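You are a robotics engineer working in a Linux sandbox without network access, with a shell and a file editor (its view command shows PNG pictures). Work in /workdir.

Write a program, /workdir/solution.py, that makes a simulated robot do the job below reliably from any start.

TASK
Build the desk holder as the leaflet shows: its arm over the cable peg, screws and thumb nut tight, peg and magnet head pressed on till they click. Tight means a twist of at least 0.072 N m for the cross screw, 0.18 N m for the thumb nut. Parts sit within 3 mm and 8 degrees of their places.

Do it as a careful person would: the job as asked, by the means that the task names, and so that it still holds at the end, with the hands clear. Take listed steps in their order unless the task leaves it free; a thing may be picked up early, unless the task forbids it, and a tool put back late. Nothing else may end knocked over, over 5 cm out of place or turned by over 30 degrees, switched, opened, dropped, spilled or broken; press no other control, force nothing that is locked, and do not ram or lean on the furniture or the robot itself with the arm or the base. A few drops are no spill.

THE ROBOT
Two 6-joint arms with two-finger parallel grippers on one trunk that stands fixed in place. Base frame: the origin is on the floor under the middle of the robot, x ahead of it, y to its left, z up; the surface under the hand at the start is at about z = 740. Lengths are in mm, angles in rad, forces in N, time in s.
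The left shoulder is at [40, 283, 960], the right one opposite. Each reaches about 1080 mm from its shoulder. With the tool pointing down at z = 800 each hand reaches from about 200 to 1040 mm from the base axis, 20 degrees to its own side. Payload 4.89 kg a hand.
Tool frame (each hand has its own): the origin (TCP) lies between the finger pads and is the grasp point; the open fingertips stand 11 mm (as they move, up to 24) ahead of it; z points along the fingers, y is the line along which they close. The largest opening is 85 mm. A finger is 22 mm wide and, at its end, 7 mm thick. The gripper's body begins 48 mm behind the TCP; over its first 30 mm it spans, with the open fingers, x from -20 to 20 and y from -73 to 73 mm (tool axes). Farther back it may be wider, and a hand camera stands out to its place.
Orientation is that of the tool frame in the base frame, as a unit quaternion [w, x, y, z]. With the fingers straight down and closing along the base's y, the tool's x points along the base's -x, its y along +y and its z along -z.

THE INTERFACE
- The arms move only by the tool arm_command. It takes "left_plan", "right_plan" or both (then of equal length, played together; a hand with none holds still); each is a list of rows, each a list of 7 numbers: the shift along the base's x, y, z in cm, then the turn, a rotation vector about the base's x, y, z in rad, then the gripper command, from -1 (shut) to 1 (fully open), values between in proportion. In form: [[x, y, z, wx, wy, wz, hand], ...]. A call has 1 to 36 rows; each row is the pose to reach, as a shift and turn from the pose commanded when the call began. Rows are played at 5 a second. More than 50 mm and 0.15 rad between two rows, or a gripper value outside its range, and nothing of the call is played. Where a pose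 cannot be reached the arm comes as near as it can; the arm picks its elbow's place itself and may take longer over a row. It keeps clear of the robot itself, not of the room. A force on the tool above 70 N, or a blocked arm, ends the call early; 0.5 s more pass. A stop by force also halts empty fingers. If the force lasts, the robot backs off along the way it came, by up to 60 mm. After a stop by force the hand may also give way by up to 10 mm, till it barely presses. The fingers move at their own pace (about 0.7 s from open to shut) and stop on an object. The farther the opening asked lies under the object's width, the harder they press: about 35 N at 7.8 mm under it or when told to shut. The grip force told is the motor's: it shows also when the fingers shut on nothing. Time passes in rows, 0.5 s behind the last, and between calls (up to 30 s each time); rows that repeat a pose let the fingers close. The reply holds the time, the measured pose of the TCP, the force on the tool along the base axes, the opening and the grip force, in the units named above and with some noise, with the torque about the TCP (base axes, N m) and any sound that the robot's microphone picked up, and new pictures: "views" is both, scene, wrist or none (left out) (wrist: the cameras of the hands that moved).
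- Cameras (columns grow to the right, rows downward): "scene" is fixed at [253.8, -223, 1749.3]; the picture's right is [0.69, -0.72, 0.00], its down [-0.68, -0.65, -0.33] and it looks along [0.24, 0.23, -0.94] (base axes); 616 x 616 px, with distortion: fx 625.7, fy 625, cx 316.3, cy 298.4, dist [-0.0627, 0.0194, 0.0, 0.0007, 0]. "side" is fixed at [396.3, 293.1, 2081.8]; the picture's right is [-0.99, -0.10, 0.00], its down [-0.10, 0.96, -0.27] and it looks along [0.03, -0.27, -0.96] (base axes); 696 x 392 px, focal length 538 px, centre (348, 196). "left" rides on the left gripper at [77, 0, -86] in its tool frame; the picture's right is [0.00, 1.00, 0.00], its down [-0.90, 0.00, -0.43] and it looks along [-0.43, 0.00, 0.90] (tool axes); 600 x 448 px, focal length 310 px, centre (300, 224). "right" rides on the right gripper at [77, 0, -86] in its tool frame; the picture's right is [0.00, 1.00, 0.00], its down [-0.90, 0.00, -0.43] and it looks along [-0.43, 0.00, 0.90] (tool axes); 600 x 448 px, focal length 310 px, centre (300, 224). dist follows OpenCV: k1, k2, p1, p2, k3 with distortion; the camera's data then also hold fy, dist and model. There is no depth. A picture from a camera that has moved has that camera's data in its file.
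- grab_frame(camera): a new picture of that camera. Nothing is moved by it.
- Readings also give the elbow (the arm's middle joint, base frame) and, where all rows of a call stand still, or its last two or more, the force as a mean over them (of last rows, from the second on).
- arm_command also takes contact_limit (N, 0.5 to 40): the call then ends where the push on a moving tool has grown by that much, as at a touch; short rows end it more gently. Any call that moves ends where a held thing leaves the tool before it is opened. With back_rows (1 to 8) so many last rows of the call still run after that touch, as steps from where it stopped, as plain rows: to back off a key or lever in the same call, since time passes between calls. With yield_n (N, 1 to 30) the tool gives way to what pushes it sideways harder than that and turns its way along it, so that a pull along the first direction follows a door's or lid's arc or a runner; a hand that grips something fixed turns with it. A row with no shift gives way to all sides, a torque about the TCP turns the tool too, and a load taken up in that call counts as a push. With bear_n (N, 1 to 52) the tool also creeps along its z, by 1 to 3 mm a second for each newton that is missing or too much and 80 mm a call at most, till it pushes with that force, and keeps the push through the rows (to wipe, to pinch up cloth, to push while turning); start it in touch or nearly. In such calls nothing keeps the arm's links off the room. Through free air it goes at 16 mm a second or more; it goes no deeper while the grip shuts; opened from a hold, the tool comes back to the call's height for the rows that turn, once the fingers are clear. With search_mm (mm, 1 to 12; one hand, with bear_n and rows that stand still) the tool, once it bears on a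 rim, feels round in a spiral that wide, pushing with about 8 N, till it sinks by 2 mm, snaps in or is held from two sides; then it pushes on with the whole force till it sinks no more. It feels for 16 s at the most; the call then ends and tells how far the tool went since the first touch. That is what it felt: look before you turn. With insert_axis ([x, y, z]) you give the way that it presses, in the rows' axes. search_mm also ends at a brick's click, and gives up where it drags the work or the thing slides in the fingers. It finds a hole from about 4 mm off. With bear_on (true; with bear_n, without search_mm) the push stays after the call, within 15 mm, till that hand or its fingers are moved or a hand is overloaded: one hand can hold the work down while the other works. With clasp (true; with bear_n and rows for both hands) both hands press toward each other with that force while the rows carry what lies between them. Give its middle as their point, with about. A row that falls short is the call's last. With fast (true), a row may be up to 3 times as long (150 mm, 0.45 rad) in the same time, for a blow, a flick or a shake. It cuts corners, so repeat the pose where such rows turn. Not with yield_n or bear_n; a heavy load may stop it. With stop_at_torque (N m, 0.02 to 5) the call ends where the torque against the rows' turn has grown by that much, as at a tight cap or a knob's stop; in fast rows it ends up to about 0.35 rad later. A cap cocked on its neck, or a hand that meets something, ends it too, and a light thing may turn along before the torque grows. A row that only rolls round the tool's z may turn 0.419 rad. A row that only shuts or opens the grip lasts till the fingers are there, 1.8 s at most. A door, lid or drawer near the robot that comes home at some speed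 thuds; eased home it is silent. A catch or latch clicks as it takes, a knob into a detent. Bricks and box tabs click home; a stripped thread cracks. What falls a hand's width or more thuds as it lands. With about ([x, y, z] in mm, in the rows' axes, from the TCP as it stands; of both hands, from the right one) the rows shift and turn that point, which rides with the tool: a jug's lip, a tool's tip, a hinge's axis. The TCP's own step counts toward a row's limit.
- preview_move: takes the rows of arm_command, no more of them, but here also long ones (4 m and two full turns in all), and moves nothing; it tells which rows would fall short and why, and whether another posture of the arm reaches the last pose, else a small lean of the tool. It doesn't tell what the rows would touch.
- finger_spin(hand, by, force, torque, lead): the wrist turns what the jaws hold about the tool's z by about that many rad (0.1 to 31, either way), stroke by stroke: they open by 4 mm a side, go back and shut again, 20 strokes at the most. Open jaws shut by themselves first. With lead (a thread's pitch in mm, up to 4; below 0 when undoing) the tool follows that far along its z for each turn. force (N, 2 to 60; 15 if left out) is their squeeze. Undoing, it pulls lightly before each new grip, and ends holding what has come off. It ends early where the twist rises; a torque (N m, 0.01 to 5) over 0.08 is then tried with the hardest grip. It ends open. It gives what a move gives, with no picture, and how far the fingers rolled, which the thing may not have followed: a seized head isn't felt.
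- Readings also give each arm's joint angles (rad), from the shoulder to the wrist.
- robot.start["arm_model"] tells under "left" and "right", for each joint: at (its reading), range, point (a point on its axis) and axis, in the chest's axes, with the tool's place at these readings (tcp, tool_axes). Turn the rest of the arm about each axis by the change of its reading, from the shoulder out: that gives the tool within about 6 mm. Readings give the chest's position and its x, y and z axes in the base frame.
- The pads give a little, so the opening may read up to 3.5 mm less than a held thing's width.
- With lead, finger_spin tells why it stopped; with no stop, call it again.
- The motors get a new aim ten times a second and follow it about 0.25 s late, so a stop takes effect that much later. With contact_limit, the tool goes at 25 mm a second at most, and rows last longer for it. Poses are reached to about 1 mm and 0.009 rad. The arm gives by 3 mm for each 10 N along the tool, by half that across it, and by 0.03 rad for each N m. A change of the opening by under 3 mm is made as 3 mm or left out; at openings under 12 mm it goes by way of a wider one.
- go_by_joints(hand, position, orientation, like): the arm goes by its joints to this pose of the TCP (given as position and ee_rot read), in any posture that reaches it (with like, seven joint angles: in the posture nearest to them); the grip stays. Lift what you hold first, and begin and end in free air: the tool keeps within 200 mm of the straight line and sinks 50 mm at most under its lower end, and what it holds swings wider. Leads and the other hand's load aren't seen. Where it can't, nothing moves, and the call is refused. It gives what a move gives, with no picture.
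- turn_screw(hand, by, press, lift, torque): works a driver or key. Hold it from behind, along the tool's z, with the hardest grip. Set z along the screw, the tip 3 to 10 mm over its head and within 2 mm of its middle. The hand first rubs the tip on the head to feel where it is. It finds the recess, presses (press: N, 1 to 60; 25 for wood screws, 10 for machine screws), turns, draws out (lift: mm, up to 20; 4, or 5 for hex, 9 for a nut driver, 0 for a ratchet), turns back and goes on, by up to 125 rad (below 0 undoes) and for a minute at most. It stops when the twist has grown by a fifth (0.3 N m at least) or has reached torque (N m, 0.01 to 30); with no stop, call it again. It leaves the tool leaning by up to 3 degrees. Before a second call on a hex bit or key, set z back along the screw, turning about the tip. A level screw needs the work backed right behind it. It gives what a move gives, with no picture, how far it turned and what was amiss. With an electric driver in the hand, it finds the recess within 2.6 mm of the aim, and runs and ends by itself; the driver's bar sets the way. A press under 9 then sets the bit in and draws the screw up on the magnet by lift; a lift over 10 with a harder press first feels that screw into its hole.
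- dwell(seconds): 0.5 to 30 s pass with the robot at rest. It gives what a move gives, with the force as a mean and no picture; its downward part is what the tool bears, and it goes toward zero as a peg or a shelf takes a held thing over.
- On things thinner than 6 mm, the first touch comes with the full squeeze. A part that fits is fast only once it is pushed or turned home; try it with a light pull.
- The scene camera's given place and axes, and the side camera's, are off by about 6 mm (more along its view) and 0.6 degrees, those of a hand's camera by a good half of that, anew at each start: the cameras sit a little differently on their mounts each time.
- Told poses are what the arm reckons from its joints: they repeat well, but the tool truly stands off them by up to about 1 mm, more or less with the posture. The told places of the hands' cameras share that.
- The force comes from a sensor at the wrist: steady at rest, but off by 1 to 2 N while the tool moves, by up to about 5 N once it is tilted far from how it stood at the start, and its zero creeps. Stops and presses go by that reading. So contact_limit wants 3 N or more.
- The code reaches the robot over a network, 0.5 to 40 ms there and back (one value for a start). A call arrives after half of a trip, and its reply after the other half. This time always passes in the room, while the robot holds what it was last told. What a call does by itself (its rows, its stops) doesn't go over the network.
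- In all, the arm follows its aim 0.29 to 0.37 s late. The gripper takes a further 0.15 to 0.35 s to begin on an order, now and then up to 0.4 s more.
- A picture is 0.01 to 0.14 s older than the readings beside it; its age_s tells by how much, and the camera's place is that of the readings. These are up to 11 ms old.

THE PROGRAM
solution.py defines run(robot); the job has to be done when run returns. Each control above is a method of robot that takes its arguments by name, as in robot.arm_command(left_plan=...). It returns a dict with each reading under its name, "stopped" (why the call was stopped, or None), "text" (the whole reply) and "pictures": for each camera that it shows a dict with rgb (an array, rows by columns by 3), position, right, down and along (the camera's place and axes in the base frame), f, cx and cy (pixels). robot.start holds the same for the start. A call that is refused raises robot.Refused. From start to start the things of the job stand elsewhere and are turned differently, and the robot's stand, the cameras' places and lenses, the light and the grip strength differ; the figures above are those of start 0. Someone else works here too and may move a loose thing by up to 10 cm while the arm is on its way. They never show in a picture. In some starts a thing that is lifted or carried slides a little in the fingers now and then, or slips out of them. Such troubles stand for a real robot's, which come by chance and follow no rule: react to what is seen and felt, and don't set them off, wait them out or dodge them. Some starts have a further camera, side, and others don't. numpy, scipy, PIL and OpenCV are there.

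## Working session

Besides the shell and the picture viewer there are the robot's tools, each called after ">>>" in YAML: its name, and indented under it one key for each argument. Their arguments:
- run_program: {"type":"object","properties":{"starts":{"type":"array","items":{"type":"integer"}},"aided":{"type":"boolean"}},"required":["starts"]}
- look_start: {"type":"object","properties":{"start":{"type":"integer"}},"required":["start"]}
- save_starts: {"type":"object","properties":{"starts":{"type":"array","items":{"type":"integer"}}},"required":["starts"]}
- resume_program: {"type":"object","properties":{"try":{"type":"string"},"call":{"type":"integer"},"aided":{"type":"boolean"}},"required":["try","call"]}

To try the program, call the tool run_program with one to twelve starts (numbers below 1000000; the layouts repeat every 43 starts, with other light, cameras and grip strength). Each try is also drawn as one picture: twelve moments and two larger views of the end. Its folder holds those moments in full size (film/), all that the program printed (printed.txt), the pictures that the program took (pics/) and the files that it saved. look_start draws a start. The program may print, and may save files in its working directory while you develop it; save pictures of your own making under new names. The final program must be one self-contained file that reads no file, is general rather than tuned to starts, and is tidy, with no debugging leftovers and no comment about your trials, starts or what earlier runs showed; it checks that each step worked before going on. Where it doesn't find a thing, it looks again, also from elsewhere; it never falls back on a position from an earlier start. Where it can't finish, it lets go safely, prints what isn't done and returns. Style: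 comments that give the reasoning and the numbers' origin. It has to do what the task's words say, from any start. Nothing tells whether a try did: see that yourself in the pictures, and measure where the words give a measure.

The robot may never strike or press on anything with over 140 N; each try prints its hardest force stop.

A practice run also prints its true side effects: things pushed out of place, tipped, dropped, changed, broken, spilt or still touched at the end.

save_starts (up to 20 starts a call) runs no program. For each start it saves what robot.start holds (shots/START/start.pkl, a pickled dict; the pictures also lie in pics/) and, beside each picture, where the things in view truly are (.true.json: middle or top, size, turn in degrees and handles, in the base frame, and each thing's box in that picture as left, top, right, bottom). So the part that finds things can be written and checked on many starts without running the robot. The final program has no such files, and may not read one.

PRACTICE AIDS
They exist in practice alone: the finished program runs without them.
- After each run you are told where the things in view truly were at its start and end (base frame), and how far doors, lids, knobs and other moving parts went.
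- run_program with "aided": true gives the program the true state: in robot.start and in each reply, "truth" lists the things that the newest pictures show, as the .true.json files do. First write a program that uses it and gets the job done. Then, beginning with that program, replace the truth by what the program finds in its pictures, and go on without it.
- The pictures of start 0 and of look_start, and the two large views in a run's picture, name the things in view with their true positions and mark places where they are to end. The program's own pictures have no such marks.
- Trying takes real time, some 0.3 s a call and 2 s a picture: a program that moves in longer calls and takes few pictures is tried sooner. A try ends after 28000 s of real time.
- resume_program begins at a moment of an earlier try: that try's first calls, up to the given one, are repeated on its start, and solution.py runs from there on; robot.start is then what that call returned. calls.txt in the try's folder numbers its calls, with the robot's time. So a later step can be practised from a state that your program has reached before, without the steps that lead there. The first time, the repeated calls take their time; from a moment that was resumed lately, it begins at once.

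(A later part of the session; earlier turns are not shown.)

```bash
cd /workdir; cat src/c_vision.py src/d_hand.py
```

```text
# ---------------------------------------------------------------- pictures

# Typical log(R/G) and log(B/G) of the materials.
HUES = {"mat": (-0.40, -0.04), "table": (-0.20, 0.14), "grey": (-0.05, 0.04), "blue": (-0.31, 0.45),
        "orange": (0.60, -0.22)}


class View:
    """A picture of a hand camera, with the means to compare it with the shapes."""

    def __init__(self, picture, camera, opening):
        self.camera, self.opening = camera, opening
        self.rgb = picture["rgb"].astype(np.float32)
        self.told = shift(picture["position"])
        axes = np.array([picture["right"], picture["down"], picture["along"]]).T
        self.told[:3, :3] = Rotation.from_matrix(axes).as_matrix()
        self.focal = picture["f"]
        self.centre = np.array([picture["cx"], picture["cy"]]) - 0.5    # told from a pixel's corner
        soft = np.log(cv2.GaussianBlur(self.rgb, (0, 0), 1.2) + 4)
        self.light, self.hue = soft[..., 1], soft[..., ::2] - soft[..., 1:2]
        # The root evens out the grain between dark and bright places.
        root = cv2.GaussianBlur(np.sqrt(self.rgb + 8), (0, 0), 0.7)
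        self.slope_x, self.slope_y = (cv2.Scharr(root, -1, a, 1 - a) for a in (1, 0))
        self.grain = max(2.5 * np.median(norm(np.dstack([self.slope_x, self.slope_y]), axis=2)), 3.0)
        self.weight = np.ones_like(self.light)      # how much an edge counts at each pixel
        self._edge_maps, self._colour_maps = None, {}
        self.place()

    def place(self):
        """Works out where the picture was taken, by the camera's present calibration."""
        self.pose = inv(self.camera.pallet) @ self.told @ self.camera.error
        self.eye = self.pose[:3, 3]
        self.tool = inv(self.camera.pallet) @ self.told @ inv(self.camera.told_mount)
        self.hand = [solid.at(self.tool) for solid, _ in gripper(self.opening)[4:]]

    def project(self, points):
        seen = (np.asarray(points, float) - self.eye) @ self.pose[:3, :3]
        return self.centre + self.focal * seen[..., :2] / np.maximum(seen[..., 2:], 1)

    def shows(self, points, solids=(), grow=0.0):
        pixels = self.project(points)
        inside = (pixels > 3).all(1) & (pixels < np.array(self.light.shape[::-1]) - 4).all(1)
        return inside & ~hidden(self.hand, points, self.eye, 0.8) & ~hidden(solids, points, self.eye, grow)

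    @staticmethod
    def sample(image, pixels):
        """The image's values at a two-dimensional array of pixels."""
        return cv2.remap(image, pixels.astype(np.float32), None, cv2.INTER_LINEAR)

    def from_above(self, image, xs, ys, z):
        return self.sample(image, self.project(grid(xs, ys, [z]).reshape(len(xs), len(ys), 3)))

    def colour_map(self, colour):
        """For each pixel the chance that it has this colour.  The mat serves as the grey card."""
        maps = self._colour_maps
        if not maps:
            hue = self.hue - self.camera.cast
            odds = {name: np.exp(-np.minimum(norm(hue - np.float32(typical), axis=2) / 0.03, 60))
                    for name, typical in HUES.items()}
            total = sum(odds.values())
            maps.update({name: value / total for name, value in odds.items()})
            on_mat = maps["mat"] > 0.5
            light = self.light - np.median(self.light[on_mat] if on_mat.any() else self.light)
            maps["light"] = maps["grey"] * np.clip(1 + 3 * light, 0, 1)
            maps["dark"] = np.maximum(maps["grey"] * np.clip(0.7 - 3 * light, 0, 1), np.clip(-3 - 5 * light, 0, 1))
        return maps[colour]

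    def muted(self, solids, marks):
        """A copy in which the edges of known things count half, so that a stray part stands out."""
        known = np.zeros(self.light.shape, np.uint8)
        for samples, busy in [(marks, False)] + [(s.edges(self.eye), s.is_round or s in PRINT) for s in solids]:
            ends = np.int32(np.rint(self.project(samples[:, None, :3] + samples[:, None, 3:] * [[-0.5], [0.5]])))
            cv2.polylines(known, ends, False, 1)
            if busy and len(ends):      # print and the gleam on round things have edges all over
                cv2.fillConvexPoly(known, cv2.convexHull(ends.reshape(-1, 2)), 1)
        muted = copy.copy(self)
        muted.weight = 1 - np.float32(0.5) * cv2.dilate(known, np.ones((5, 5)))
        muted._edge_maps = self.edge_maps * muted.weight
        return muted

    def edge_strength(self, slope_x, slope_y, normal_x, normal_y):
        """Contrast across an edge with this normal, in units of the grain; nothing if it runs another way."""
        across = ((slope_x * normal_x + slope_y * normal_y) ** 2).sum(-1)
        along = ((slope_x * normal_y - slope_y * normal_x) ** 2).sum(-1)
        return np.sqrt(np.maximum(across - 3 * along, 0)) / self.grain

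    @property
    def edge_maps(self):
        """For each of eight directions, how near each pixel is to an edge of that direction (0 to 1)."""
        if self._edge_maps is None:
            maps = []
            for angle in np.arange(8) * np.pi / 8:
                x, y = float(np.cos(angle)), float(np.sin(angle))
                strength = self.edge_strength(self.slope_x, self.slope_y, x, y)
                beside = [np.roll(strength, (round(side * y), round(side * x)), (0, 1)) for side in (-1, 1)]
                ridge = ((strength >= np.maximum(*beside)) * saturate(strength)).astype(np.float32)
                maps.append(np.max([ridge, 0.8 * cv2.dilate(ridge, np.ones((3, 3))),
                                    0.4 * cv2.dilate(ridge, np.ones((5, 5)))], axis=0))
            self._edge_maps = np.array(maps)
        return self._edge_maps

    def outline(self, shape, pose, solids=()):
        """The shape's visible edge samples: points, pixels, normals and lengths in the picture."""
        points, pieces = shape.edges(pose, self.eye)
        shown = self.shows(points, solids, -0.5)
        points, pieces = points[shown], pieces[shown]
        pixels = self.project(points)
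        runs = self.project(points + pieces / 2) - self.project(points - pieces / 2)
        return points, pixels, unit(runs)[:, ::-1] * (1, -1), norm(runs, axis=1)

    def nearest_edges(self, pixels, normals, reach):
        """For each sample the offset, along its normal, of the best edge within reach, and its quality."""
        offsets = np.arange(-np.ceil(reach) - 1, np.ceil(reach) + 1.1, 0.5)
        spots = pixels[:, None] + offsets[:, None] * normals[:, None]
        strength = self.edge_strength(self.sample(self.slope_x, spots), self.sample(self.slope_y, spots),
                                      normals[:, None, :1], normals[:, None, 1:])
        before, here, after = strength[:, :-4], strength[:, 2:-2], strength[:, 4:]
        is_peak = (here >= strength[:, 1:-3]) & (here >= strength[:, 3:-1])
        quality = is_peak * saturate(here) * self.sample(self.weight, spots[:, 2:-2])
        best = np.arange(len(pixels)), (quality * here ** 0.25 * np.exp(-(offsets[2:-2] / reach) ** 2)).argmax(1)
        fine = 0.5 * (after - before)[best] / np.maximum((2 * here - before - after)[best], 1e-6)
        return offsets[2:-2][best[1]] + np.clip(fine, -0.5, 0.5), quality[best]


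def saturate(strength):
    return strength ** 2 / (1 + strength ** 2)


class Camera:
    """A hand camera's calibration: its error on the mount, and the pallet's pose as this arm reckons it.

    The told place is off by several mm, far more than the parts' play.  The labels on the mat, seen with the
    hand turned different ways, tell that error from the pallet's pose.
    """

    def __init__(self):
        self.pallet = self.first_guess = shift(0, 0, 740 - TABLE_Z)
        self.error = self.told_mount = np.eye(4)
        self.cast = np.zeros(2, np.float32)
        self.unknowns = np.zeros(12)
        self.mounts, self.casts, self.sightings = [], [], []

    def take(self, picture, tool_in_base, opening):
        view = View(picture, self, opening)
        self.mounts.append(inv(tool_in_base) @ view.told)
        self.told_mount = np.mean(self.mounts, axis=0)
        view.place()
        return view

    def find_pallet(self, view):
        """Matches the green of the mat, with its holes, in a view from high up.  Tells whether it is there."""
        xs, ys = (view.eye[k] + np.arange(-700, 700, 2.5) for k in (0, 1))
        green = -view.hue.sum(2)
        seen = view.shows(grid(xs, ys, [0]), view.hand, 3).reshape(len(xs), len(ys))
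        plan = view.from_above(green, xs, ys, 0)
        plan = (np.clip((plan - np.percentile(plan[seen], (30, 93)).mean()) * 8, -1, 1) * seen).astype(np.float32)
        span = np.arange(-400, 401, 2.5)
        points = grid(span, span, [0])
        off_mat = distances([PALLET], points)
        pattern = np.select([distances(PRINT, points) <= 0, distances(NEST, points) <= 0, off_mat <= 0,
                             off_mat < 30], [-6, -2, 1, -1])
        pattern = pattern.reshape(len(span), -1).astype(np.float32)
        matches = []
        for yaw in range(-30, 31):
            spin = cv2.getRotationMatrix2D((len(span) // 2, len(span) // 2), yaw, 1)
            match = cv2.matchTemplate(plan, cv2.warpAffine(pattern, spin, pattern.shape), cv2.TM_CCORR)
            _, value, _, (column, row) = cv2.minMaxLoc(match)
            matches.append((value / np.abs(pattern).sum(), xs[row] + 400, ys[column] + 400, yaw))
        value, x, y, yaw = max(matches)
        if value > 0.35:
            self.pallet = self.first_guess = self.pallet @ shift(x, y, 0) @ turn(Z, yaw)
        return value > 0.35

    def learn(self, view):
        """Adds the labels in this view to the calibration; returns their number."""
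        view.place()
        found = [(label, point) for label in LABELS if (point := self.find_label(view, label)) is not None]
        for label, point in found:
            ray = apply(inv(view.pose), point)
            self.sightings.append((inv(view.told), (label[0], label[1], LABEL_Z, 1), ray[:2] / ray[2]))
        spots = grid(range(-140, 141, 20), range(-290, 291, 20), [0])
        spots = spots[view.shows(spots, FIXTURES + PRINT, 4)]
        if len(spots) > 100:
            self.casts.append(np.median(view.sample(view.hue, view.project(spots)[None])[0], axis=0) - HUES["mat"])
            self.cast = np.median(self.casts, axis=0).astype(np.float32)
        if found:
            self.adjust(view.focal)
        view.place()
        return len(found)

    @staticmethod
    def find_label(view, label):
        """Where the label's middle seems to lie on the mat, or None if it isn't seen whole."""
        x, y, width = label
        if not view.shows(grid((x - 9, x + 9), (y - width / 2 - 3, y + width / 2 + 3), [0])).all():
            return None
        step = 0.25
        xs, ys = x + np.arange(-28, 28, step), y + np.arange(-width / 2 - 23, width / 2 + 23, step)
        red = view.from_above(view.rgb[..., 0], xs, ys, LABEL_Z)
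        mat, paper = np.percentile(red, (45, 98.7))
        mask = cv2.morphologyEx(np.uint8(red > (mat + paper) / 2), cv2.MORPH_CLOSE, np.ones((11, 11)))
        for contour in cv2.findContours(mask, cv2.RETR_EXTERNAL, cv2.CHAIN_APPROX_NONE)[0]:
            hull = np.float32(cv2.convexHull(contour) * step)
            short, long = sorted(cv2.minAreaRect(hull)[1])
            area, sum_x, sum_y = map(cv2.moments(hull).get, ("m00", "m01", "m10"))
            blur = short - LABEL_HEIGHT     # blur makes a label longer by as much as it makes it wider
            if -1.5 < blur < 3 and abs(long - blur - width) < 1 + 0.02 * width and area > 0.9 * short * long:
                middle = np.array([xs[0] + sum_x / area, ys[0] + sum_y / area, LABEL_Z])
                if norm(middle[:2] - (x, y)) < 20:      # farther out it may be a larger thing, cut off
                    return middle
        return None

    def adjust(self, focal):
        to_camera, points, rays = (np.array(column) for column in zip(*self.sightings))
        # What is known beforehand: the mount to some mm, the bench's height to a mm, and that it is level.
        spread = np.array([4, 4, 8, 0.007, 0.007, 0.007, 20, 20, 1, 0.002, 0.002, 0.05])

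        def misfit(unknowns):
            in_base = points @ (self.first_guess @ screw_motion(unknowns[6:])).T
            seen = np.einsum("nij,nj->ni", to_camera, in_base) @ inv(screw_motion(unknowns[:6])).T
            pixels = focal * (seen[:, :2] / seen[:, 2:3] - rays).ravel() / 0.25
            return np.r_[pixels / (1 + (pixels / 2) ** 2) ** 0.25, unknowns / spread]

        self.unknowns = least_squares(misfit, self.unknowns, x_scale=spread).x
        self.error = screw_motion(self.unknowns[:6])
        self.pallet = self.first_guess @ screw_motion(self.unknowns[6:])


# ---------------------------------------------------------------- finding things in pictures

@dataclass
class Fit:
    pose: np.ndarray
    share: float        # of the visible outline that lies on edges in the pictures
    merit: float        # for comparing fits in the same pictures
    length: float       # of the visible outline, in pixels

    def rank(self):
        return self.merit


FREE = (10, 10, 10, 0.3, 0.3, 0.3)


def fit(shape, guess, views, solids=(), spread=FREE, reach=4.0, frame=None):
    """Moves the shape from the guess till its outline lies on the edges in the views; the solids may hide it.

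    spread says how far the guess may be off along and about the axes of the frame (the pallet's axes at the
    shape's middle if left out), reach how far in pixels.
    """
    middle = apply(guess, shape.middle)
    frame = shift(middle) if frame is None else frame
    near = [solid for solid in solids
            if any(solid.entry(view.eye, middle[None], norm(shape.size) / 2)[0] < 1 for view in views)]
    basis = np.kron(np.eye(2), frame[:3, :3]) * spread
    change = np.zeros(6)
    for width in np.r_[np.geomspace(reach, 1.5, 6), 1.5, 1.5]:
        motion = basis @ change
        pose = turned_about(frame[:3, 3], motion) @ guess
        normal_matrix, pull = np.eye(6), -change
        matched = total = 0.0
        for view in views:
            points, pixels, normals, lengths = view.outline(shape, pose, near)
            if not len(points):
                continue
            blur = max(1, shape.slop * view.focal / norm(middle - view.eye))
            offsets, quality = view.nearest_edges(pixels, normals, width * blur)
            slopes = np.stack([((view.project(points + 0.1 * axis) - pixels) * normals).sum(1) / 0.1
                               for axis in np.eye(3)], 1)
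            jacobian = np.c_[slopes, np.cross(points - frame[:3, 3] - motion[:3], slopes)] @ basis
            weights = quality * np.minimum(lengths, 6) / (blur ** 2 + (2.5 * offsets / width) ** 2) / 3
            normal_matrix = normal_matrix + jacobian.T @ (jacobian * weights[:, None])
            pull = pull + jacobian.T @ (weights * offsets)
            matched += (lengths * quality * np.exp(-(offsets / blur / 1.2) ** 2)).sum()
< truncated lines 275-332 >
...iod = shape.symmetry if abs(rest[2, 2]) > 0.999 else 360
        tried = []
        for yaw in np.arange(0, max(period, 1), 400 / radius if radius > 41 else 20):
            pose = turn(Z, yaw) @ rest
            pose = shift(*(spot - apply(pose, shape.showy))[:2], -apply(pose, shape.skin)[:, 2].min()) @ pose
            merits = sum(template_merits(view, shape, pose, offsets) for view in views)
            tried.append((merits.max(), shift(offsets[merits.argmax()]) @ pose))
        guesses += sorted(tried, key=lambda guess: -guess[0])[:2 if shape.leans else 8]
    return [pose for _, pose in sorted(guesses, key=lambda guess: -guess[0])[:12]]


def best_fit(shape, guesses, views, solids):
    """The best of these guesses that has the part's colour and neither floats nor sinks into anything."""
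    fits = [fit(shape, guess, views, solids) for guess in guesses]
    fits += [settled(shape, pose, views, solids) for pose in guesses + [max(fits, key=Fit.rank).pose]]
    for found in sorted(filter(None, fits), key=Fit.rank, reverse=True):
        gap = distances(solids, apply(found.pose, shape.skin)).min()
        apart = distances(solids, apply(found.pose, [shape.middle]))[0] > 0
        if abs(gap) < 3 and apart and colour_share(shape, found.pose, views) > 0.15:
            return found
    return None


def settled(shape, pose, views, solids):
    """The fit of the part lying on its support in the rest that is near this pose; None if there is no such rest."""
    ups = [pose[:3, :3] @ (rest @ spin)[2, :3] for rest in shape.rests for spin in shape.spins]
    up, middle = max(ups, key=lambda up: up[2]), apply(pose, shape.middle)
    if degrees_between(up, Z) > 14:
        return None
    pose = raised(shift(middle) @ swing(up, Z) @ shift(-middle) @ pose, 1.5)
    skin = apply(pose, shape.skin)
    feet = skin[skin[:, 2] < skin[:, 2].min() + 0.3]
    found = fit(shape, raised(pose, -distances(solids, feet).min()), views, solids, (3, 3, 0, 0, 0, 0.2))
    # With less freedom it meets fewer edges by chance, and it is the likelier pose.
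    return replace(found, merit=found.merit + 0.15 * found.share * found.length)


def fit_about(shape, spot, views, solids, guesses=()):
    """The best fit of a part that lies about this spot in any way, or None."""
    found = best_fit(shape, [*guesses, *search(shape, spot, views[:3], solids)], views, solids)
    steps = np.diag([1 + norm(shape.size) / 40] * 3 + [0.05 + 4 / norm(shape.size)] * 3)
    for _ in range(2):
        if found and 0.22 < found.share < 0.6:      # the outline may have caught on the wrong edges
            middle = apply(found.pose, shape.middle)
            found = best_fit(shape, [turned_about(middle, step) @ found.pose for step in (0 * steps[0], *steps, *-steps)],
                             views, solids)
    return found


def template_merits(view, shape, pose, offsets):
    """How well the shape's outline meets the view's edges, for each of these shifts of the pose."""
    _, pixels, normals, lengths = view.outline(shape, pose)
    middle = apply(pose, shape.middle)
    moved = pixels[:, None] + (view.project(middle + offsets) - view.project(middle))
    maps = view.edge_maps
    columns, rows = (np.clip(np.rint(moved[..., k]).astype(int), 0, maps.shape[2 - k] - 1) for k in (0, 1))
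    directions = np.rint(np.arctan2(normals[:, 1], normals[:, 0]) * 8 / np.pi).astype(int) % 8
    return lengths @ (maps[directions[:, None], rows, columns] - 0.3)


def colour_share(shape, pose, views):
    points = apply(pose, shape.middle + 0.8 * (shape.skin - shape.middle))
    return np.mean([view.sample(view.colour_map(shape.colour), view.project(points)[None]).mean() for view in views])


def find_tip(view, tip):
    """How far along the tool's x the driver's tip truly is from this point, or None if it doesn't show.

    The shaft mirrors what lies behind it, only darker, so the tip is where a dark stripe ends.
    """
    step, run = 0.25, 16
    offsets = np.arange(-14, 14, step)
    points = tip + grid(offsets, (-6.5, -5.5, -0.7, 0, 0.7, 5.5, 6.5), [0]) @ view.tool[:3, :3].T
    light = np.log(view.sample(view.rgb, view.project(points).reshape(len(offsets), -1, 2)).mean(2) + 4)
    beside = np.minimum(light[:, :2].mean(1), light[:, 5:].mean(1))
    stripe = 1 - np.exp(light[:, 2:5].mean(1) - beside)
    fall = np.correlate(stripe, np.r_[np.ones(run), -np.ones(run)] / run)
    return offsets[fall.argmax() + run] if fall.max() > 0.1 else None


def find_leaflet(views):
    """The leaflet as a solid, from its lower edge: the first wide white band behind the pallet.  Or None."""
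    xs, ys = np.arange(120, 340, 2.0), np.arange(-330, 365, 4.0)
    points = grid(xs, ys, [TABLE_Z])
    seen = np.array([view.shows(points).reshape(len(xs), -1) for view in views])
    light = np.array([view.from_above(view.colour_map("light"), xs, ys, TABLE_Z) for view in views])
    white = (light * seen).sum(0) / (seen.sum(0) + 0.1)
    white = cv2.morphologyEx(white, cv2.MORPH_OPEN, np.ones((4, 1)))
    rise = np.clip((white[3:] - white[:-3]) * seen.any(0)[:-3], 0, 1)
    best = (0,)
    for yaw, x in itertools.product(np.arange(-25, 25, 0.5), range(166, 300, 2)):
        rows = np.rint((x - np.tan(np.radians(yaw)) * ys - xs[0] - 3) / 2).astype(int)
        edge = rise[np.clip(rows, 0, len(rise) - 1), np.arange(len(ys))]
        cover = np.convolve(edge, np.ones(105) / 105, "same")       # 105 steps are its width
        y = ys[cover > cover.max() - 0.02].mean()
        best = max(best, (cover.max(), x - np.tan(np.radians(yaw)) * y, y, yaw))
    return LEAFLET.at(shift(best[1], best[2], TABLE_Z) @ turn(Z, best[3])) if best[0] > 0.3 else None


# ---------------------------------------------------------------- one arm

DOWN = turn(Y, 180)     # the tool pointing down, its camera toward the robot
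WIDE = 85.0
LEANS = sorted({side * lean for side in (-1, 1) for lean in (0, 6, 12, 18, 25, *range(35, 160, 10))})


def attitude(tool):
    """Splits the tool's orientation into a spin about the vertical and a lean (a rotation vector)."""
    lean = swing(-Z, tool[:3, 2])
    rest = lean.T @ tool @ DOWN
    return np.r_[rotation_vector(lean)[:2], np.arctan2(rest[1, 0], rest[0, 0])]


def from_attitude(position, lean_and_spin):
    return screw_motion(np.r_[position, lean_and_spin[:2], 0]) @ turn(Z, np.degrees(lean_and_spin[2])) @ DOWN


@dataclass
class Posture:
    """How the arm stands for a pose of the tool."""
    spin: float         # the tool's turn about the vertical, counted the way the last joint gets there
    strain: float       # 0 when at ease, inf when out of reach
    links: np.ndarray   # points along wrist and forearm


class Hand:
    """Moves one arm and reads its sensors."""

    def __init__(self, robot, name):
        self.robot, self.name = robot, name
        self.shoulder = np.add(robot.start["arm_model"][name]["point"][0], robot.start["chest position"])
        self.side = np.sign(self.shoulder[1])
        self.camera = Camera()
        self.read(robot.start)
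        self.aim = self.reached     # the pose last commanded, in the base frame; rows count from it
        self.jaw = min(self.opening, WIDE)

    def read(self, reply):
        self.reply = reply
        self.reached = shift(reply[self.name + "_position"])
        self.reached[:3, :3] = Rotation.from_quat(np.roll(reply[self.name + "_ee_rot"], -1)).as_matrix()
        self.force = np.array(reply.get(self.name + "_mean force", reply[self.name + "_ft_force"]))
        self.torque = np.array(reply[self.name + "_torque"])
        self.opening = min(reply[self.name + "_gripper_width"], WIDE)

    @property
    def tool(self):
        return inv(self.camera.pallet) @ self.reached

    @property
    def parking(self):
        """Out to its own side, over the boxes and under the shelf."""
        return inv(self.camera.pallet) @ shift(450, 640 * self.side, 1120) @ DOWN

    def posture(self, tool):
        """Solves the arm (elbow up); the link lengths are those of arm_model."""
        shoulder = apply(inv(self.camera.pallet), self.shoulder)
        wrist = apply(tool, (0, 0, -242))
        x, y, _ = wrist - shoulder
        heading = np.arctan2(y, x) + self.side * np.arcsin(min(134 / np.hypot(x, y), 1))
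        across = np.array([-np.sin(heading), np.cos(heading), 0])
        inward = unit(np.cross(across, tool[:3, 2]))
        roll = np.arctan2(inward @ tool[:3, 1], inward @ tool[:3, 0])
        knuckle = wrist + 100 * inward
        forearm = knuckle + 127 * self.side * across
        span, along = norm(forearm - shoulder), unit(forearm - shoulder)
        ahead = (span ** 2 + 425 ** 2 - 392 ** 2) / (2 * span)
        elbow = shoulder + ahead * along + np.sqrt(max(425 ** 2 - ahead ** 2, 0)) * np.cross(along, across)
        links = np.vstack([np.linspace(wrist, knuckle, 4), np.linspace(knuckle, forearm, 4),
                           np.linspace(forearm, elbow, 10)])
        gap = self.gap_to_robot(links, apply(tool, [(0, 0, -160), (0, 0, -80), (50, 0, -100)]))
        strain = max(abs(roll) - 1.2, 0) * 2 + max(380 - np.hypot(x, y), 330 - span, span - 720, 120 - 2 * gap, 0) / 5
        if abs(roll) > 2.9 or not 160 < span < 795 or abs(across @ tool[:3, 2]) > 0.9 or gap < 0:
            strain = np.inf
        return Posture(heading + roll, strain, links)

    def gap_to_robot(self, links, body):
        """How far these points in the arm's links and the gripper's body keep from where preview_move begins to
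        refuse them: near the other arm's shoulder, the arm's own one, and the plate that carries both."""
        x, y, z = apply(self.camera.pallet, np.vstack([links, body])).T
        other = norm([x - 150 + 0.2 * np.maximum(z - 960, 0), y + 333 * self.side, np.minimum(z - 960, 0)], axis=0) - 145
        own = norm(apply(self.camera.pallet, body[0]) - self.shoulder) - 230
        plate = np.hypot(np.maximum(x - 141, 0), np.maximum(z - 786, 0)) - 97
        return min(other.min(), own, plate.min())

    def way(self, start, end, step=45.0, angle=0.11):
        """Poses along the straight line to the end, turning the way round that the last joint can follow."""
        first, change = attitude(start), attitude(end) - attitude(start)
        by_joints = self.posture(end).spin - self.posture(start).spin
        change[2] = by_joints + wrap(change[2] - by_joints)
        run = end[:3, 3] - start[:3, 3]
        count = int(max(norm(run) / step, (norm(change[:2]) + abs(change[2])) / angle)) + 1
        return [from_attitude(start[:3, 3] + share * run, first + share * change)
                for share in np.arange(1, count + 1) / count]

    def rows(self, poses):
        rows, last = [], np.zeros(3)
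        for pose in poses:
            pose = self.camera.pallet @ pose
            short = rotation_vector(pose @ inv(self.aim))
            last = min((short, short - 2 * np.pi * unit(short)), key=lambda vector: norm(vector - last))
            rows.append([*(pose[:3, 3] - self.aim[:3, 3]) / 10, *last, 2 * self.jaw / WIDE - 1])
        return np.array(rows).tolist()

    def reaches(self, stops):
        """Whether the arm gets to each of these poses in turn without meeting the robot or a joint's end."""
        poses = [pose for a, b in zip([self.tool] + stops, stops) for pose in self.way(a, b, 1000, 1.5)]
        try:
            return "fall short" not in self.robot.preview_move(**{self.name + "_plan": self.rows(poses)})["text"]
        except self.robot.Refused:
            return False

    def play(self, poses, **options):
        """Plays the poses as rows; returns why that was stopped, or None."""
        while poses:
            # A call ends before it has turned half way round, where rotation vectors become ambiguous.
            turns = [norm(row[3:6]) for row in self.rows(poses[:36])]
            count = next((k for k, angle in enumerate(turns) if angle > 2.5), len(turns))
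            self.read(self.robot.arm_command(**{self.name + "_plan": self.rows(poses[:count])}, **options))
            self.aim, poses = self.camera.pallet @ poses[count - 1], poses[count:]
            # After a stop, a press or a row out of reach, the robot counts on from where the tool is.
            if self.reply["stopped"] or "bear_n" in options or norm(self.aim[:3, 3] - self.reached[:3, 3]) > 3:
                self.aim = self.reached
            if self.reply["stopped"]:
                return self.reply["stopped"]
            if poses and self.aim is self.reached:
                return "out of reach"
        return None

    def move(self, *stops, step=45.0, **options):
        """Goes in straight lines through these poses, with a short halt at each."""
        angle = 0.25 if options.get("fast") else 0.11
        starts = [inv(self.camera.pallet) @ self.aim, *stops]
        return self.play([pose for a, b in zip(starts, stops) for pose in self.way(a, b, step, angle) + [b]], **options)

    def trim(self, turning):
        """Takes some of the servos' steady error out of the next move.

        They make no turn under 0.009 rad, so the orientation is only trimmed for a move that turns anyway.
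        """
        error = np.r_[(self.reached - self.aim)[:3, 3], turning * rotation_vector(self.reached @ inv(self.aim))]
        self.aim = turned_about(self.aim[:3, 3], 0.4 * error) @ self.aim

    def home_in(self, target, height, point, **options):
        """Comes down to the target from this height, so that this point of the tool frame arrives exactly."""
        self.trim(turning=False)
        if stop := self.move(raised(target, height / 2), step=5, **options):
            return stop
        self.trim(turning=False)
        return self.move(shift((target - self.tool)[:3, :3] @ point) @ target, step=5, **options)

    def stay(self, rows, **options):
        return self.play([inv(self.camera.pallet) @ self.aim] * rows, **options)

    def press(self, force, rows=6, **options):
        """Bears straight down with this force, however the tool leans."""
        if degrees_between(self.tool[:3, 2], -Z) > 3:
            options["insert_axis"] = [0, 0, -1]
        return self.stay(rows, bear_n=force, **options)

    def set_jaw(self, opening):
        self.jaw = opening
        self.stay(3)

    def skill(self, name, **arguments):
        """Runs one of the robot's own routines; returns why it stopped, or None."""
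        self.read(getattr(self.robot, name)(hand=self.name, **arguments))
        self.aim = self.reached
        return self.reply["stopped"]

    def feel(self):
        """The upward force on the resting tool and the torque about the vertical, as means."""
        readings = []
        for _ in range(3):
            self.read(self.robot.dwell(seconds=0.5))
            readings.append((self.force[2], self.torque[2]))
        return np.mean(readings, axis=0)

    def look(self):
        picture = self.robot.grab_frame(camera=self.name)["pictures"][self.name]
        return self.camera.take(picture, self.reached, self.opening)
```

```bash
cd /workdir; sed -n 270,335p src/c_vision.py; sed -n 1,240p src/e_bench.py
```

```text
            jacobian = np.c_[slopes, np.cross(points - frame[:3, 3] - motion[:3], slopes)] @ basis
            weights = quality * np.minimum(lengths, 6) / (blur ** 2 + (2.5 * offsets / width) ** 2) / 3
            normal_matrix = normal_matrix + jacobian.T @ (jacobian * weights[:, None])
            pull = pull + jacobian.T @ (weights * offsets)
            matched += (lengths * quality * np.exp(-(offsets / blur / 1.2) ** 2)).sum()
            total += lengths.sum()
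        change = change + np.linalg.solve(normal_matrix, pull)
    # A quarter of any outline meets some edge by chance.
    return Fit(pose, matched / (total + 10), matched - 0.25 * total, total)


def ground_height(solids, points):
    """The height of whatever a part could lie on at these places."""
    above = np.c_[points[:, :2], np.full(len(points), 30.0)]
    fall = np.min([solid.entry(above, above - 50 * Z) for solid in solids], axis=0)
    return np.maximum(30 - 50 * np.maximum(fall, 0), TABLE_Z)


def likely_spots(shape, views, things, count=5):
    """The likeliest places for a part: patches of its colour that the known things don't account for.

    On the nest, which is grey like most of the parts, edges count instead; the views are to be muted.
    """
    step = 3
    xs, ys = np.arange(-200, 330, step), np.arange(-390, 480, step)
    points = grid(xs, ys, [0])
    ground = ground_height(FLOORS + NEST, points)
    points[:, 2] = ground + (4 if shape.colour == "light" else 10)
    is_grey = shape.colour in ("light", "dark")
    votes, seen = np.zeros(len(points)), np.zeros(len(points))
    for view in views:
        shown, beyond = view.shows(points), view.eye + (points - view.eye) * 1.2
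        shown[shown] = ~hidden(things + RESTS + (PRINT + RIM) * is_grey, beyond[shown], view.eye, 1.5)
        colour, edges = (view.sample(image, view.project(points).reshape(len(xs), -1, 2)).ravel()
                         for image in (view.colour_map(shape.colour), view.edge_maps.max(0) ** 4))
        votes += shown * np.where(hidden(NEST * is_grey, beyond, view.eye, 1.5), edges, colour)
        seen += shown
    plan = (votes / (seen + 0.5)).reshape(len(xs), -1)
    plan[:, ys < -335] *= 0.35      # the grey floor shows through the bench's clear edge strip
    # Streaks longer than the part are edges of the bench, the pallet or the leaflet.
    half, wide = int(shape.size.max() + 10) // step, cv2.dilate(plan, np.ones((3, 3)))
    for end in circle(half, 0)[:, :2]:
        streak = cv2.polylines(np.zeros((2 * half + 1,) * 2, np.uint8), np.int32([[half - end, half + end]] + np.array(0.5)), False, 1)
        plan = np.where(cv2.morphologyEx(wide, cv2.MORPH_OPEN, streak) > 0.6 * plan, 0, plan)
    blur = max(np.median(shape.size) / 2.5, 3) / step
    plan = cv2.GaussianBlur(plan, (0, 0), blur) - 0.8 * cv2.GaussianBlur(plan, (0, 0), 3 * blur)
    spots = []
    while len(spots) < count and plan.max() > 0.01:
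        spots.append(points[plan.argmax()])
        plan[(norm(points - spots[-1], axis=1) < np.median(shape.size) / 2 + 12).reshape(plan.shape)] = 0
    return spots


def search(shape, spot, views, solids):
    """Tries all the ways the part can lie about this spot; returns the most promising poses."""
    radius = norm(shape.size) / 2
    span = np.linspace(-24, 24, 21) if radius > 41 else np.linspace(-12, 12, 15)
    around = spot + grid(np.linspace(-radius, radius, 9), np.linspace(-radius, radius, 9), [0])
    heights = ground_height(solids, around)
    offsets = grid(span, span, [z for z in (TABLE_Z, 0, 8, 14) if (np.abs(heights - z) < 2.5).any()] or [0])
    guesses = []
    for rest in [*shape.rests, *shape.leans]:
        period = shape.symmetry if abs(rest[2, 2]) > 0.999 else 360
        tried = []
        for yaw in np.arange(0, max(period, 1), 400 / radius if radius > 41 else 20):
            pose = turn(Z, yaw) @ rest
# ---------------------------------------------------------------- what is where, and how to get at it

@dataclass(eq=False)
class Part:
    name: str
    shape: Shape
    host: "Part"                # the part that it goes in or on
    seat: np.ndarray            # its pose there, in the host's frame
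    entry: float                # how far above the seat it first meets the host
    lean: float                 # the most that the tool may lean while putting it there, in degrees
    loose: float = 0.0          # how far above the seat it stays till it is pressed or screwed down
    drop: float = 0.0           # how far above the seat it is let go, as the fingers have no more room
    home: np.ndarray = None     # its rest on the pallet, for the parts that have one
    socket: float = 0.0         # how deep it stands in that rest, for the parts that can't stand by themselves
    pose: np.ndarray = None     # where it was last seen or left; None if that isn't known
    leads: list = field(default_factory=list)   # poses worth a look when it is missing
    misses: list = field(default_factory=list)  # poses at which it could not be gripped
    fitted: bool = False
    tight: bool = False

    @property
    def place(self):
        return self.host.pose @ self.seat

    @property
    def is_home(self):
        return self.is_over(self.home) and norm((self.pose - self.home)[:3, 3]) < 5

    def is_over(self, place):
        """Whether it is thought to be at this place or straight above it."""
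        return place is not None and self.pose is not None and norm((self.pose - place)[:2, 3]) < 10


@dataclass
class Plan:
    hand: Hand
    pose: np.ndarray        # of the part, spun about its own axis if it is round
    hold: np.ndarray        # the tool in the part's frame
    grip: Grip
    opening: float
    goal: np.ndarray = None     # where the part goes
    final: bool = False         # to its seat, not just to a place where it can be gripped better
    failures: int = 0           # since the part was gripped


def lean_cost(degrees):
    return degrees / 3 + (degrees / 15) ** 2


class Bench:
    """Keeps track of the things, looks for them, and moves the hands among them."""

    def __init__(self, robot, base, parts):
        self.hands = [Hand(robot, name) for name in ("right", "left")]
        self.hand = self.hands[0]       # the one at work; the other one is parked
        self.base, self.parts = base, parts
        self.leaflet = box((175, 400), (-330, 370), (TABLE_Z, 260))     # anywhere in there, till it is seen
        self.load = self.held = None    # the part in the hand, and its pose in the tool frame

    def things(self, without=None):
        """All that stands on the bench.  A missing part might be in its rest after all."""
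        poses = {part: part.home if part.pose is None else part.pose for part in self.parts
                 if part not in (without, self.load)}
        return ROOM + [self.leaflet] + [solid for part, pose in poses.items() if pose is not None
                                        for solid in part.shape.at(pose)]

    def solids(self, without=None):
        return FLOORS + FIXTURES + self.things(without)

    def muted(self, views, part):
        """The views with the edges muted of all that is known apart from this part."""
        marks = [moved_samples(other.pose, other.shape.marks) for other in [self.base] + self.parts
                 if other is not part and other.pose is not None]
        solids = self.solids(part) + BASE.at(self.base.pose) + PRINT + RIM
        return [view.muted(solids, np.vstack(marks)) for view in views]

    # ------------------------------------------------------------ moving

    @staticmethod
    def room(hand, tool, opening, solids):
        """How much more than their due gap the fingertips, and the rest of hand and wrist, keep from the solids."""
        points, gaps = gripper_skin(round(opening))
        spare = np.concatenate([distances(solids, piece, 24) for piece in np.array_split(apply(tool, points), 3)]) - gaps
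        wrist = distances(solids, hand.posture(tool).links, 100).min() - 68
        return spare[gaps < 1].min(), min(spare[gaps > 1].min(), wrist)

    def open_above(self, hand, tool, opening, solids):
        """Whether the hand can come straight down to this pose."""
        return all(min(self.room(hand, raised(tool, height), opening, solids)) > 0
                   for height in (6, 14, 25, 40, 60, 85, 115, 150, 190))

    def travel(self, target):
        """Goes up, across and down, no higher than needed, so that a part that slips doesn't fall far."""
        hand, solids = self.hand, self.solids()
        if self.gap(target, solids) < -1:
            raise Retry("there is no room for the hand")
        for stops in self.routes(hand.tool, target):
            across = stops[:1] + [pose for a, b in zip(stops, stops[1:]) for pose in hand.way(a, b, 15, 0.2)]
            gaps = np.array([self.gap(tool, solids) for tool in across])
            # Near its ends the way may be as narrow as the ends themselves are.
            due = 2 * np.arange(len(gaps)) - 2
            roomy = (gaps >= np.clip(np.minimum(gaps[0] + due, gaps[-1] + due[::-1]), -1, 12)).all()
            stops = [stop for stop in stops if min(norm(stop - end) for end in (hand.tool, target)) > 1] + [target]
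            if roomy and hand.reaches(stops):
                break
        else:
            raise Retry("there is no way for the hand")
        hand.trim(turning=True)
        stop = hand.move(*stops, **(dict(step=25, contact_limit=9) if self.load else dict(step=55, fast=True)))
        if stop or norm((hand.tool - target)[:3, 3]) > 6:
            raise Retry(stop or "the hand fell short of its aim")

    def routes(self, start, target):
        """Ways from over the start to over the target, the lowest first."""
        lowest = min(start[2, 3], target[2, 3]) + min(norm((target - start)[:2, 3]), 25)
        # Till the column is fitted it may have been moved, so the empty hand stays over its height.
        if not self.load and any(part.shape is COLUMN and not part.fitted for part in self.parts):
            lowest = max(lowest, 170)
        for by_middle, step in ((False, 15), (True, 60)):
            for height in np.arange(lowest, max(lowest, 435) + 1, step):
                first, last = (raised(pose, max(height - pose[2, 3], 0)) for pose in (start, target))
                yield [first, *self.detour(first, last), last] if by_middle else [first, last]

    @staticmethod
    def detour(start, target):
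        """Where the robot's own body bars the straight way, the hand goes by the pallet's middle and turns there."""
        return [from_attitude((60, 0, max(pose[2, 3], 300)), attitude(pose)) for pose in (start, target)]

    def gap(self, tool, solids):
        gap = min(self.room(self.hand, tool, self.hand.opening, solids))
        if self.load:
            gap = min(gap, distances(solids, apply(tool @ self.held, self.load.shape.skin)).min() - 2)
        return gap

    def park(self):
        if norm((self.hand.tool - self.hand.parking)[:3, 3]) > 10:
            self.travel(self.hand.parking)

    def try_hand(self, hand, tool, rise=0):
        """Puts this hand to work if it can come down to this pose from so far above."""
        if hand is not self.hand:
            self.park()
        stops = [raised(tool, rise), tool]
        if not (hand.reaches(stops) or hand.reaches(self.detour(hand.tool, stops[0]) + stops)):
            return False
        self.hand = hand
        if not hand.camera.sightings:
            self.calibrate()
        return True

    def effort(self, hand, tool):
        """The cost of choosing this hand and pose: strain, a change of hands, a long turn."""
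        posture = hand.posture(tool)
        return posture.strain + (abs(posture.spin - hand.posture(hand.tool).spin) if hand is self.hand else 8)

    # ------------------------------------------------------------ looking

    def get_ready(self):
        """Finds the pallet from high up, then all that lies on it."""
        first, second = self.hands
        for hand in (second, first):
            # 400 is over all that stands on the bench and keeps the wrist under the shelf.
            hand.move(raised(hand.tool, 400 - hand.tool[2, 3]), *([hand.parking] if hand is second else []))
        for x, y in ((480, 0), (400, 100), (400, -150), (560, 100), (560, -150)):
            first.move(shift(x, y, 400) @ turn(Y, 10) @ DOWN)
            view = first.look()
            if first.camera.find_pallet(view):
                break
        else:
            raise GiveUp("the pallet was not found")
        first.camera.learn(view)
        for part in self.parts:
            part.pose = part.home
        self.calibrate()
        second.camera.pallet = second.camera.first_guess = first.camera.first_guess
        self.survey()

    def look(self):
        view = self.hand.look()
        self.hand.camera.learn(view)
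        return view

    @staticmethod
    def viewpoint(point, distance, slant, bearing):
        """The tool's pose for a picture of the point, which then shows 10 degrees above its middle.

        The camera looks along the bearing, slanting by so many degrees from the vertical.
        """
        camera = shift(point) @ turn(Z, bearing) @ turn(Y, -slant) @ shift(0, 0, distance)
        return camera @ turn(Y, 25.5 - 10) @ DOWN @ shift(-CAMERA)

    def calibrate(self):
        """Shows the labels to the hand's camera from the front and from both sides."""
        side = self.hand.side
        for point, slant, bearing in (((-30, 60 * side, 0), 22, 80 * side), ((-40, 0, 0), -5, 0),
                                      ((0, 0, 0), 28, 0), ((-30, -60 * side, 0), 22, -80 * side)):
            tool = self.viewpoint(point, 380, slant, bearing)
            if self.hand.reaches([tool]):
                self.travel(tool)
                self.look()
        if len(self.hand.camera.sightings) < 8:
            raise GiveUp("the labels on the pallet were not found")

    def go_to_one_of(self, choices, opening, spare):
        """Takes a hand to the cheapest of these (cost, pose) that it has reach and this much spare room for."""
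        solids = self.solids()
        ranked = [(cost + self.effort(hand, tool), hand, tool) for hand in self.hands for cost, tool in choices]
        for cost, hand, tool in sorted(ranked, key=lambda choice: choice[0]):
            if (cost < np.inf and all(min(self.room(hand, tool, jaw, solids)) > spare for jaw in (opening, hand.opening))
                    and self.open_above(hand, tool, opening, solids) and self.try_hand(hand, tool)):
                hand.jaw = opening
                self.travel(tool)
                if abs(hand.opening - opening) > 2:
                    hand.set_jaw(opening)
                return tool
        raise Retry("there is no room for the hand")

    def view_of(self, point, distance, slant, bearings=None):
        """Takes a picture of the point, as nearly as room and reach allow from there and from one of the bearings."""
        screens = [solid for solid in RESTS + self.things() if distances([solid], np.array([point]))[0] > 3]
        choices = []
        for bearing, farther, steeper in itertools.product(range(-180, 180, 30), (0, 50, 110, 200), (0, 18)):
            tool = self.viewpoint(point, distance + farther, slant - steeper, bearing)
            aside = min(abs(wrap(np.radians(bearing - wanted))) for wanted in bearings) if bearings else 0
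            screened = hidden(screens, np.array([point]), apply(tool, CAMERA), 2.5)[0]
            choices.append((12 * aside + farther / 8 + steeper / 3 + 12 * screened * (distance < 300), tool))
        self.go_to_one_of(choices, WIDE, 15)
        return self.look()

    def views_of(self, point, distances_=(190, 170)):
        """Close pictures of the point from different sides."""
        views, bearings = [], None
        for distance in distances_:
            views.append(self.view_of(point, distance, 36, bearings))
            used = [np.arctan2(*(point - view.eye)[1::-1]) for view in views]
            bearings = [b for b in range(-180, 180, 30) if np.abs(wrap(np.radians(b) - used)).min() > 1.5]
        return views

    def survey(self, bearing=0):
        """Looks over the whole bench for the leaflet and the parts that are missing."""
```

```bash
cd /workdir; sed -n 240,470p src/e_bench.py
```

```text
        """Looks over the whole bench for the leaflet and the parts that are missing."""
        side = self.hand.side
        views = [self.view_of((x, y * side, 0), 430, slant, [bearing])
                 for x, y, slant in ((-90, 190, -5), (120, 170, 18), (120, -170, 18), (-90, -190, -5))]
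        for view in views:
            view.place()
        self.leaflet = find_leaflet(views) or self.leaflet
        for part in sorted(self.parts, key=lambda part: -norm(part.shape.size)):
            if part.pose is None:
                fits = self.candidates(part, views)
                part.leads = [found.pose for found in fits]
                if fits and fits[0].share > 0.35:
                    part.pose = part.leads.pop(0)

    def candidates(self, part, views):
        """Up to three fits at the likeliest places in these views, best first.  A clear find ends the search."""
        views, solids, fits = self.muted(views, part), self.solids(part), []
        for spot in likely_spots(part.shape, views, self.things(part)):
            seeing = sorted((view for view in views if view.shows(spot[None])[0]), key=lambda v: norm(v.eye - spot))
            if seeing and (found := fit_about(part.shape, spot, seeing, solids)):
                fits.append(found)
                if found.share > 0.55 and found.merit > 60:
                    break
        fits.sort(key=lambda found: -found.merit / np.sqrt(found.length + 30))
        middles = [apply(found.pose, part.shape.middle) for found in fits]
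        return [found for k, found in enumerate(fits)
                if found.share > 0.27 and all(norm(middles[k] - other) > 8 for other in middles[:k])][:3]

    def leads(self, part):
        """The poses at which the part may be, the likeliest first.  As they run out, it looks for more."""
        yield part.pose
        yield from part.leads
        yield part.home
        for bearing in (0, 60, -60):
            part.pose = None
            self.survey(bearing)
            yield from [part.pose] + part.leads + [part.place]
            for point in grid([40 - 2 * bearing], (0, 200, -200), [0]):
                yield from (found.pose for found in self.candidates(part, self.views_of(point, (250, 250))))

    def locate(self, part):
        """Finds the part's pose from close by and returns the fit."""
        for count, part.pose in enumerate(pose for pose in self.leads(part) if pose is not None):
            views = self.views_of(apply(part.pose, part.shape.middle), np.add((240, 160), part.shape.size[2] / 2))
            self.check_others(part, views)
            if found := self.inspect(part, views):
                part.pose, part.leads = found.pose, []
                if part.shape is SCREW and not part.is_home:    # too small and shiny to be measured from there
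                    found = self.inspect(part, self.views_of(apply(part.pose, SCREW.middle), [115] * 3)) or found
                    part.pose = found.pose
                return found
            if count == 0:      # it has most likely rolled or been put somewhere near
                part.leads[:0] = [found.pose for found in self.candidates(part, views)]
        part.pose = None
        raise GiveUp(f"the {part.name} was not found")

    def inspect(self, part, views):
        """The part's fit at about the place where it is thought to be, or None if it isn't there."""
        shape, solids = part.shape, self.solids(part)
        if part.is_over(part.home):
            rock = 0.03 if shape is DRIVER else 0       # the driver leans in its bore, on its tip
            play = 0.2 if shape in (DRIVER, SCREW) else 3
            found = fit(shape, part.home, views, solids, (play, play, 0, rock, rock, 0.05), frame=part.home)
            if found.share > 0.4:
                return found
        views = self.muted(views, part)
        fits = [fit_about(shape, apply(part.pose, shape.showy), views, solids, [part.pose])]
        if part.is_over(part.place):
            # It may have come to rest anywhere on the way down to its seat.
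            fits += [fit(shape, raised(part.place, up) @ turn(Z, spin), views, solids, (2, 2, 3, 0.1, 0.1, 0.2))
                     for up in np.arange(0, part.entry + 3, 5) for spin in range(0, shape.symmetry or 1, 12)]
        if not (found := max(filter(None, fits), key=Fit.rank, default=None)):
            return None
        # A screw mirrors its surroundings and shows less of its outline.  Each vain try at a place adds doubt.
        doubts = sum(norm((found.pose - pose)[:3, 3]) < 12 for pose in part.misses)
        return found if found.share > (0.33 if shape is SCREW else 0.38) + 0.04 * doubts else None

    def check_others(self, part, views):
        """Makes sure that the loose parts about this one are still where they were."""
        for other in self.parts:
            if other is not part and other.home is None and other.pose is not None and not other.fitted:
                found = fit(other.shape, other.pose, views, self.solids(other), (2, 2, 2, 0.1, 0.1, 0.1))
                if found.length > 150 and found.share < 0.25 and norm((other.pose - part.pose)[:2, 3]) < 220:
                    other.pose = None
                    self.survey()

    # ------------------------------------------------------------ planning a grip

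    @staticmethod
    def holds(part):
        """The proper ways to hold the part, with the tool pointing more or less down: (cost, pose, hold, grip)."""
        shape = part.shape
        for grip in shape.grips:
            for spin, lean in itertools.product(range(0, 360, 180 if grip.flat else 15), LEANS):
                # The pads reach less far past the grip point when the tool leans, as their corners dip.
                past = grip.past if abs(lean) < 20 else min(grip.past, 6)
                hold = shift(grip.point) @ turn(Y, lean) @ DOWN @ shift(0, 0, past - finger_reach(grip.width))
                pose = part.pose
                if shape.symmetry:
                    hold = shift(grip.point) @ turn(Z, spin) @ shift(np.negative(grip.point)) @ hold
                else:
                    pose = pose @ turn(Z, spin)
                tool = pose @ hold
                slant = degrees_between(tool[:3, 2], -Z)
                if slant < 68 and abs(tool[2, 1]) < 0.55:
                    # A weight beside the line between the pads makes the part swivel in them.
                    lever = abs(np.cross(apply(pose, shape.balance) - apply(pose, grip.point), Z) @ tool[:3, 1])
                    cost = grip.cost + lean_cost(slant) + 30 * abs(tool[2, 1]) + lever * (not grip.flat)
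                    yield cost, pose, hold, grip

    @staticmethod
    def pinches(part):
        """Makeshift holds from straight above, across the part's middle as it lies.  It may turn in them."""
        middle, found = apply(part.pose, part.shape.middle), []
        for spin in range(0, 360, 15):
            frame = inv(part.pose) @ shift(middle) @ turn(Z, spin) @ DOWN
            skin = apply(inv(frame), part.shape.skin)
            low, high = np.percentile(skin[np.abs(skin[:, 0]) < 11], (0, 100), axis=0)
            frame, width = frame @ shift(0, (low[1] + high[1]) / 2, 0), high[1] - low[1]
            grip = Grip(tuple(frame[:3, 3]), width, min(high[2] - 0.9, 5), give=min(width - 3, 9))
            found.append((width, part.pose, frame @ shift(0, 0, grip.past - finger_reach(width)), grip))
        return [pinch for pinch in found if pinch[0] < min(width for width, *_ in found) + 8]

    def picks(self, holds):
        """Each of these holds for each hand that reaches it, as (cost, plan)."""
        for (cost, pose, hold, grip), hand in itertools.product(holds, self.hands):
            if (effort := self.effort(hand, pose @ hold)) < np.inf:
                # Where room is short, the fingers open less, or take the part nearer to one of their sides.
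                for slack, aside in itertools.product((14, 7), (0, -5, 5, -8.5, 8.5)):
                    yield (cost + effort + 5 * (slack < 14) + aside ** 2 / 5,
                           Plan(hand, pose, hold @ shift(aside, 0, 0), grip, grip.width + slack))

    def free_places(self, part, count=3):
        """Places on the mat with room for the part and the hand, those near the part first."""
        places = grid(range(-120, 121, 20), range(-270, 271, 20), [5])
        free = distances(FIXTURES + self.things(part), places, 200) - min(norm(part.shape.size[:2]) / 2, 35)
        tall = distances(self.things(part), places + 110 * Z, 130)
        near = apply(self.hand.tool @ self.held if self.load else part.pose, part.shape.middle)
        merit = 4 * np.minimum(free, 30) + tall - norm(places - near, axis=1) / 6 - np.abs(places[:, 0]) / 8
        chosen = []
        while len(chosen) < count:
            chosen.append(places[merit.argmax()] * (1, 1, 0))
            merit[norm(places - chosen[-1], axis=1) < 90] = -np.inf
        return chosen

    def stopovers(self, part, rests):
        """Goals (cost, pose, final) at free places on the mat, in each of these (cost, rest)."""
        rests = [(cost, part.shape.grounded(rest)) for cost, rest in rests]
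        return [(cost + 4 * rank, shift(place) @ turn(Z, spin) @ rest, False)
                for rank, place in enumerate(self.free_places(part))
                for cost, rest in rests for spin in range(0, 360, 30)]

    def plan_fitting(self, part):
        """Plans to take the part to its seat; else to stand it upright, or to turn it half of the way there."""
        goals = [(0, raised(part.place, part.drop) @ spin, True) for spin in part.shape.spins]
        goals += [(30, part.home @ spin, False) for spin in part.shape.spins if part.socket]
        rests = [(60, np.eye(4))] * (not part.socket)
        rests += [(200, rest) for rest in tilts(90, -90) if degrees_between(part.pose[:3, 2], Z) > 110]
        return self.plan(part, self.holds(part), goals + self.stopovers(part, rests))

    def plan_clearing(self, part):
        """Plans to move the part, as it lies, to where there is more room."""
        return self.plan(part, [*self.holds(part), *self.pinches(part)], self.stopovers(part, [(0, part.pose)]))

    def plan(self, part, holds, goals):
        """The best pair of a hold and a goal that a hand can carry out, or None."""
        others = self.solids(part)
        barred = []     # hands, each with a pose that it can't get to; poses much like it aren't tried again
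        for plan in self.ranked_plans(part, list(self.picks(holds)), goals, others):
            ends = [(pose @ plan.hold, pose) for pose in (plan.pose, plan.goal)]
            if any(hand is plan.hand and norm((tool - other) * (1, 1, 1, 0.01)) < 0.1
                   for tool, _ in ends for hand, other in barred):
                continue
            for tool, pose in ends:
                if not (self.open_above(plan.hand, tool, plan.opening, others + part.shape.at(pose))
                        and self.try_hand(plan.hand, tool, rise=130)):
                    barred.append((plan.hand, tool))
                    break
            else:
                return plan
            if len(barred) > 60:
                break
        return None

    def ranked_plans(self, part, picks, goals, others):
        """The pairs of a grip and a goal that have room at both ends, the cheapest first.

        The check for room is slow, so a pair is only checked once the rest of its cost has its turn.
        """
        if not picks:
            return
        pick_costs, holds, poses = map(np.array, zip(*((cost, plan.hold, plan.pose) for cost, plan in picks)))
        goal_costs, places, finals = map(np.array, zip(*goals))
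        slants = degrees_between(holds[:, :3, 2], -places[:, 2, :3].T)
        turns = degrees_between(poses[:, :3, 1], places[:, :3, 1].T)
        costs = pick_costs[:, None] + goal_costs + lean_cost(slants) + turns / 100
        pairs = np.argwhere(slants < np.where(finals, part.lean + 1, 68))
        pairs = pairs[costs[tuple(pairs.T)].argsort()].tolist()
        at_pick, at_goal, ready = {}, {}, []
        for pair in pairs + [None]:
            while ready and (pair is None or ready[0][0] <= costs[pair[0], pair[1]]):
                _, pick, goal = heapq.heappop(ready)
                yield replace(picks[pick][1], goal=places[goal], final=finals[goal])
            if pair is None:
                return
            pick, goal = pair
            plan = picks[pick][1]
            key = plan.hand, plan.opening, plan.hold.tobytes(), goal
            if pick not in at_pick and at_goal.get(key) != np.inf:
                at_pick[pick] = self.tightness(plan, plan.pose, others)
                if at_pick[pick] < np.inf and min(self.room(plan.hand, plan.pose @ plan.hold, plan.opening,
                                                            part.shape.at(plan.pose))) < 0:
                    at_pick[pick] = np.inf
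            if key not in at_goal and at_pick[pick] < np.inf:
                strain = plan.hand.posture(places[goal] @ plan.hold).strain
                at_goal[key] = strain + (strain < np.inf and self.tightness(plan, places[goal], others))
            if (cost := costs[pick, goal] + at_pick.get(pick, 0) + at_goal.get(key, 0)) < np.inf:
                heapq.heappush(ready, (cost, pick, goal))

    def tightness(self, plan, pose, others):
        """The cost of little room around the grip on a part with this pose; inf where there is none."""
        tool = pose @ plan.hold
        tips, rest = self.room(plan.hand, tool, plan.opening, others)
        shut = plan.grip.width + (2 if pose[2, 2] > 0.99 else -plan.grip.give)      # a tube is as wide as its screw
        if min(tips, rest) < 0 or min(self.room(plan.hand, tool, shut, others)) < 0:
            return np.inf
        return 3 * max(1 - tips, 0) + 2 * max(6 - rest, 0)
```

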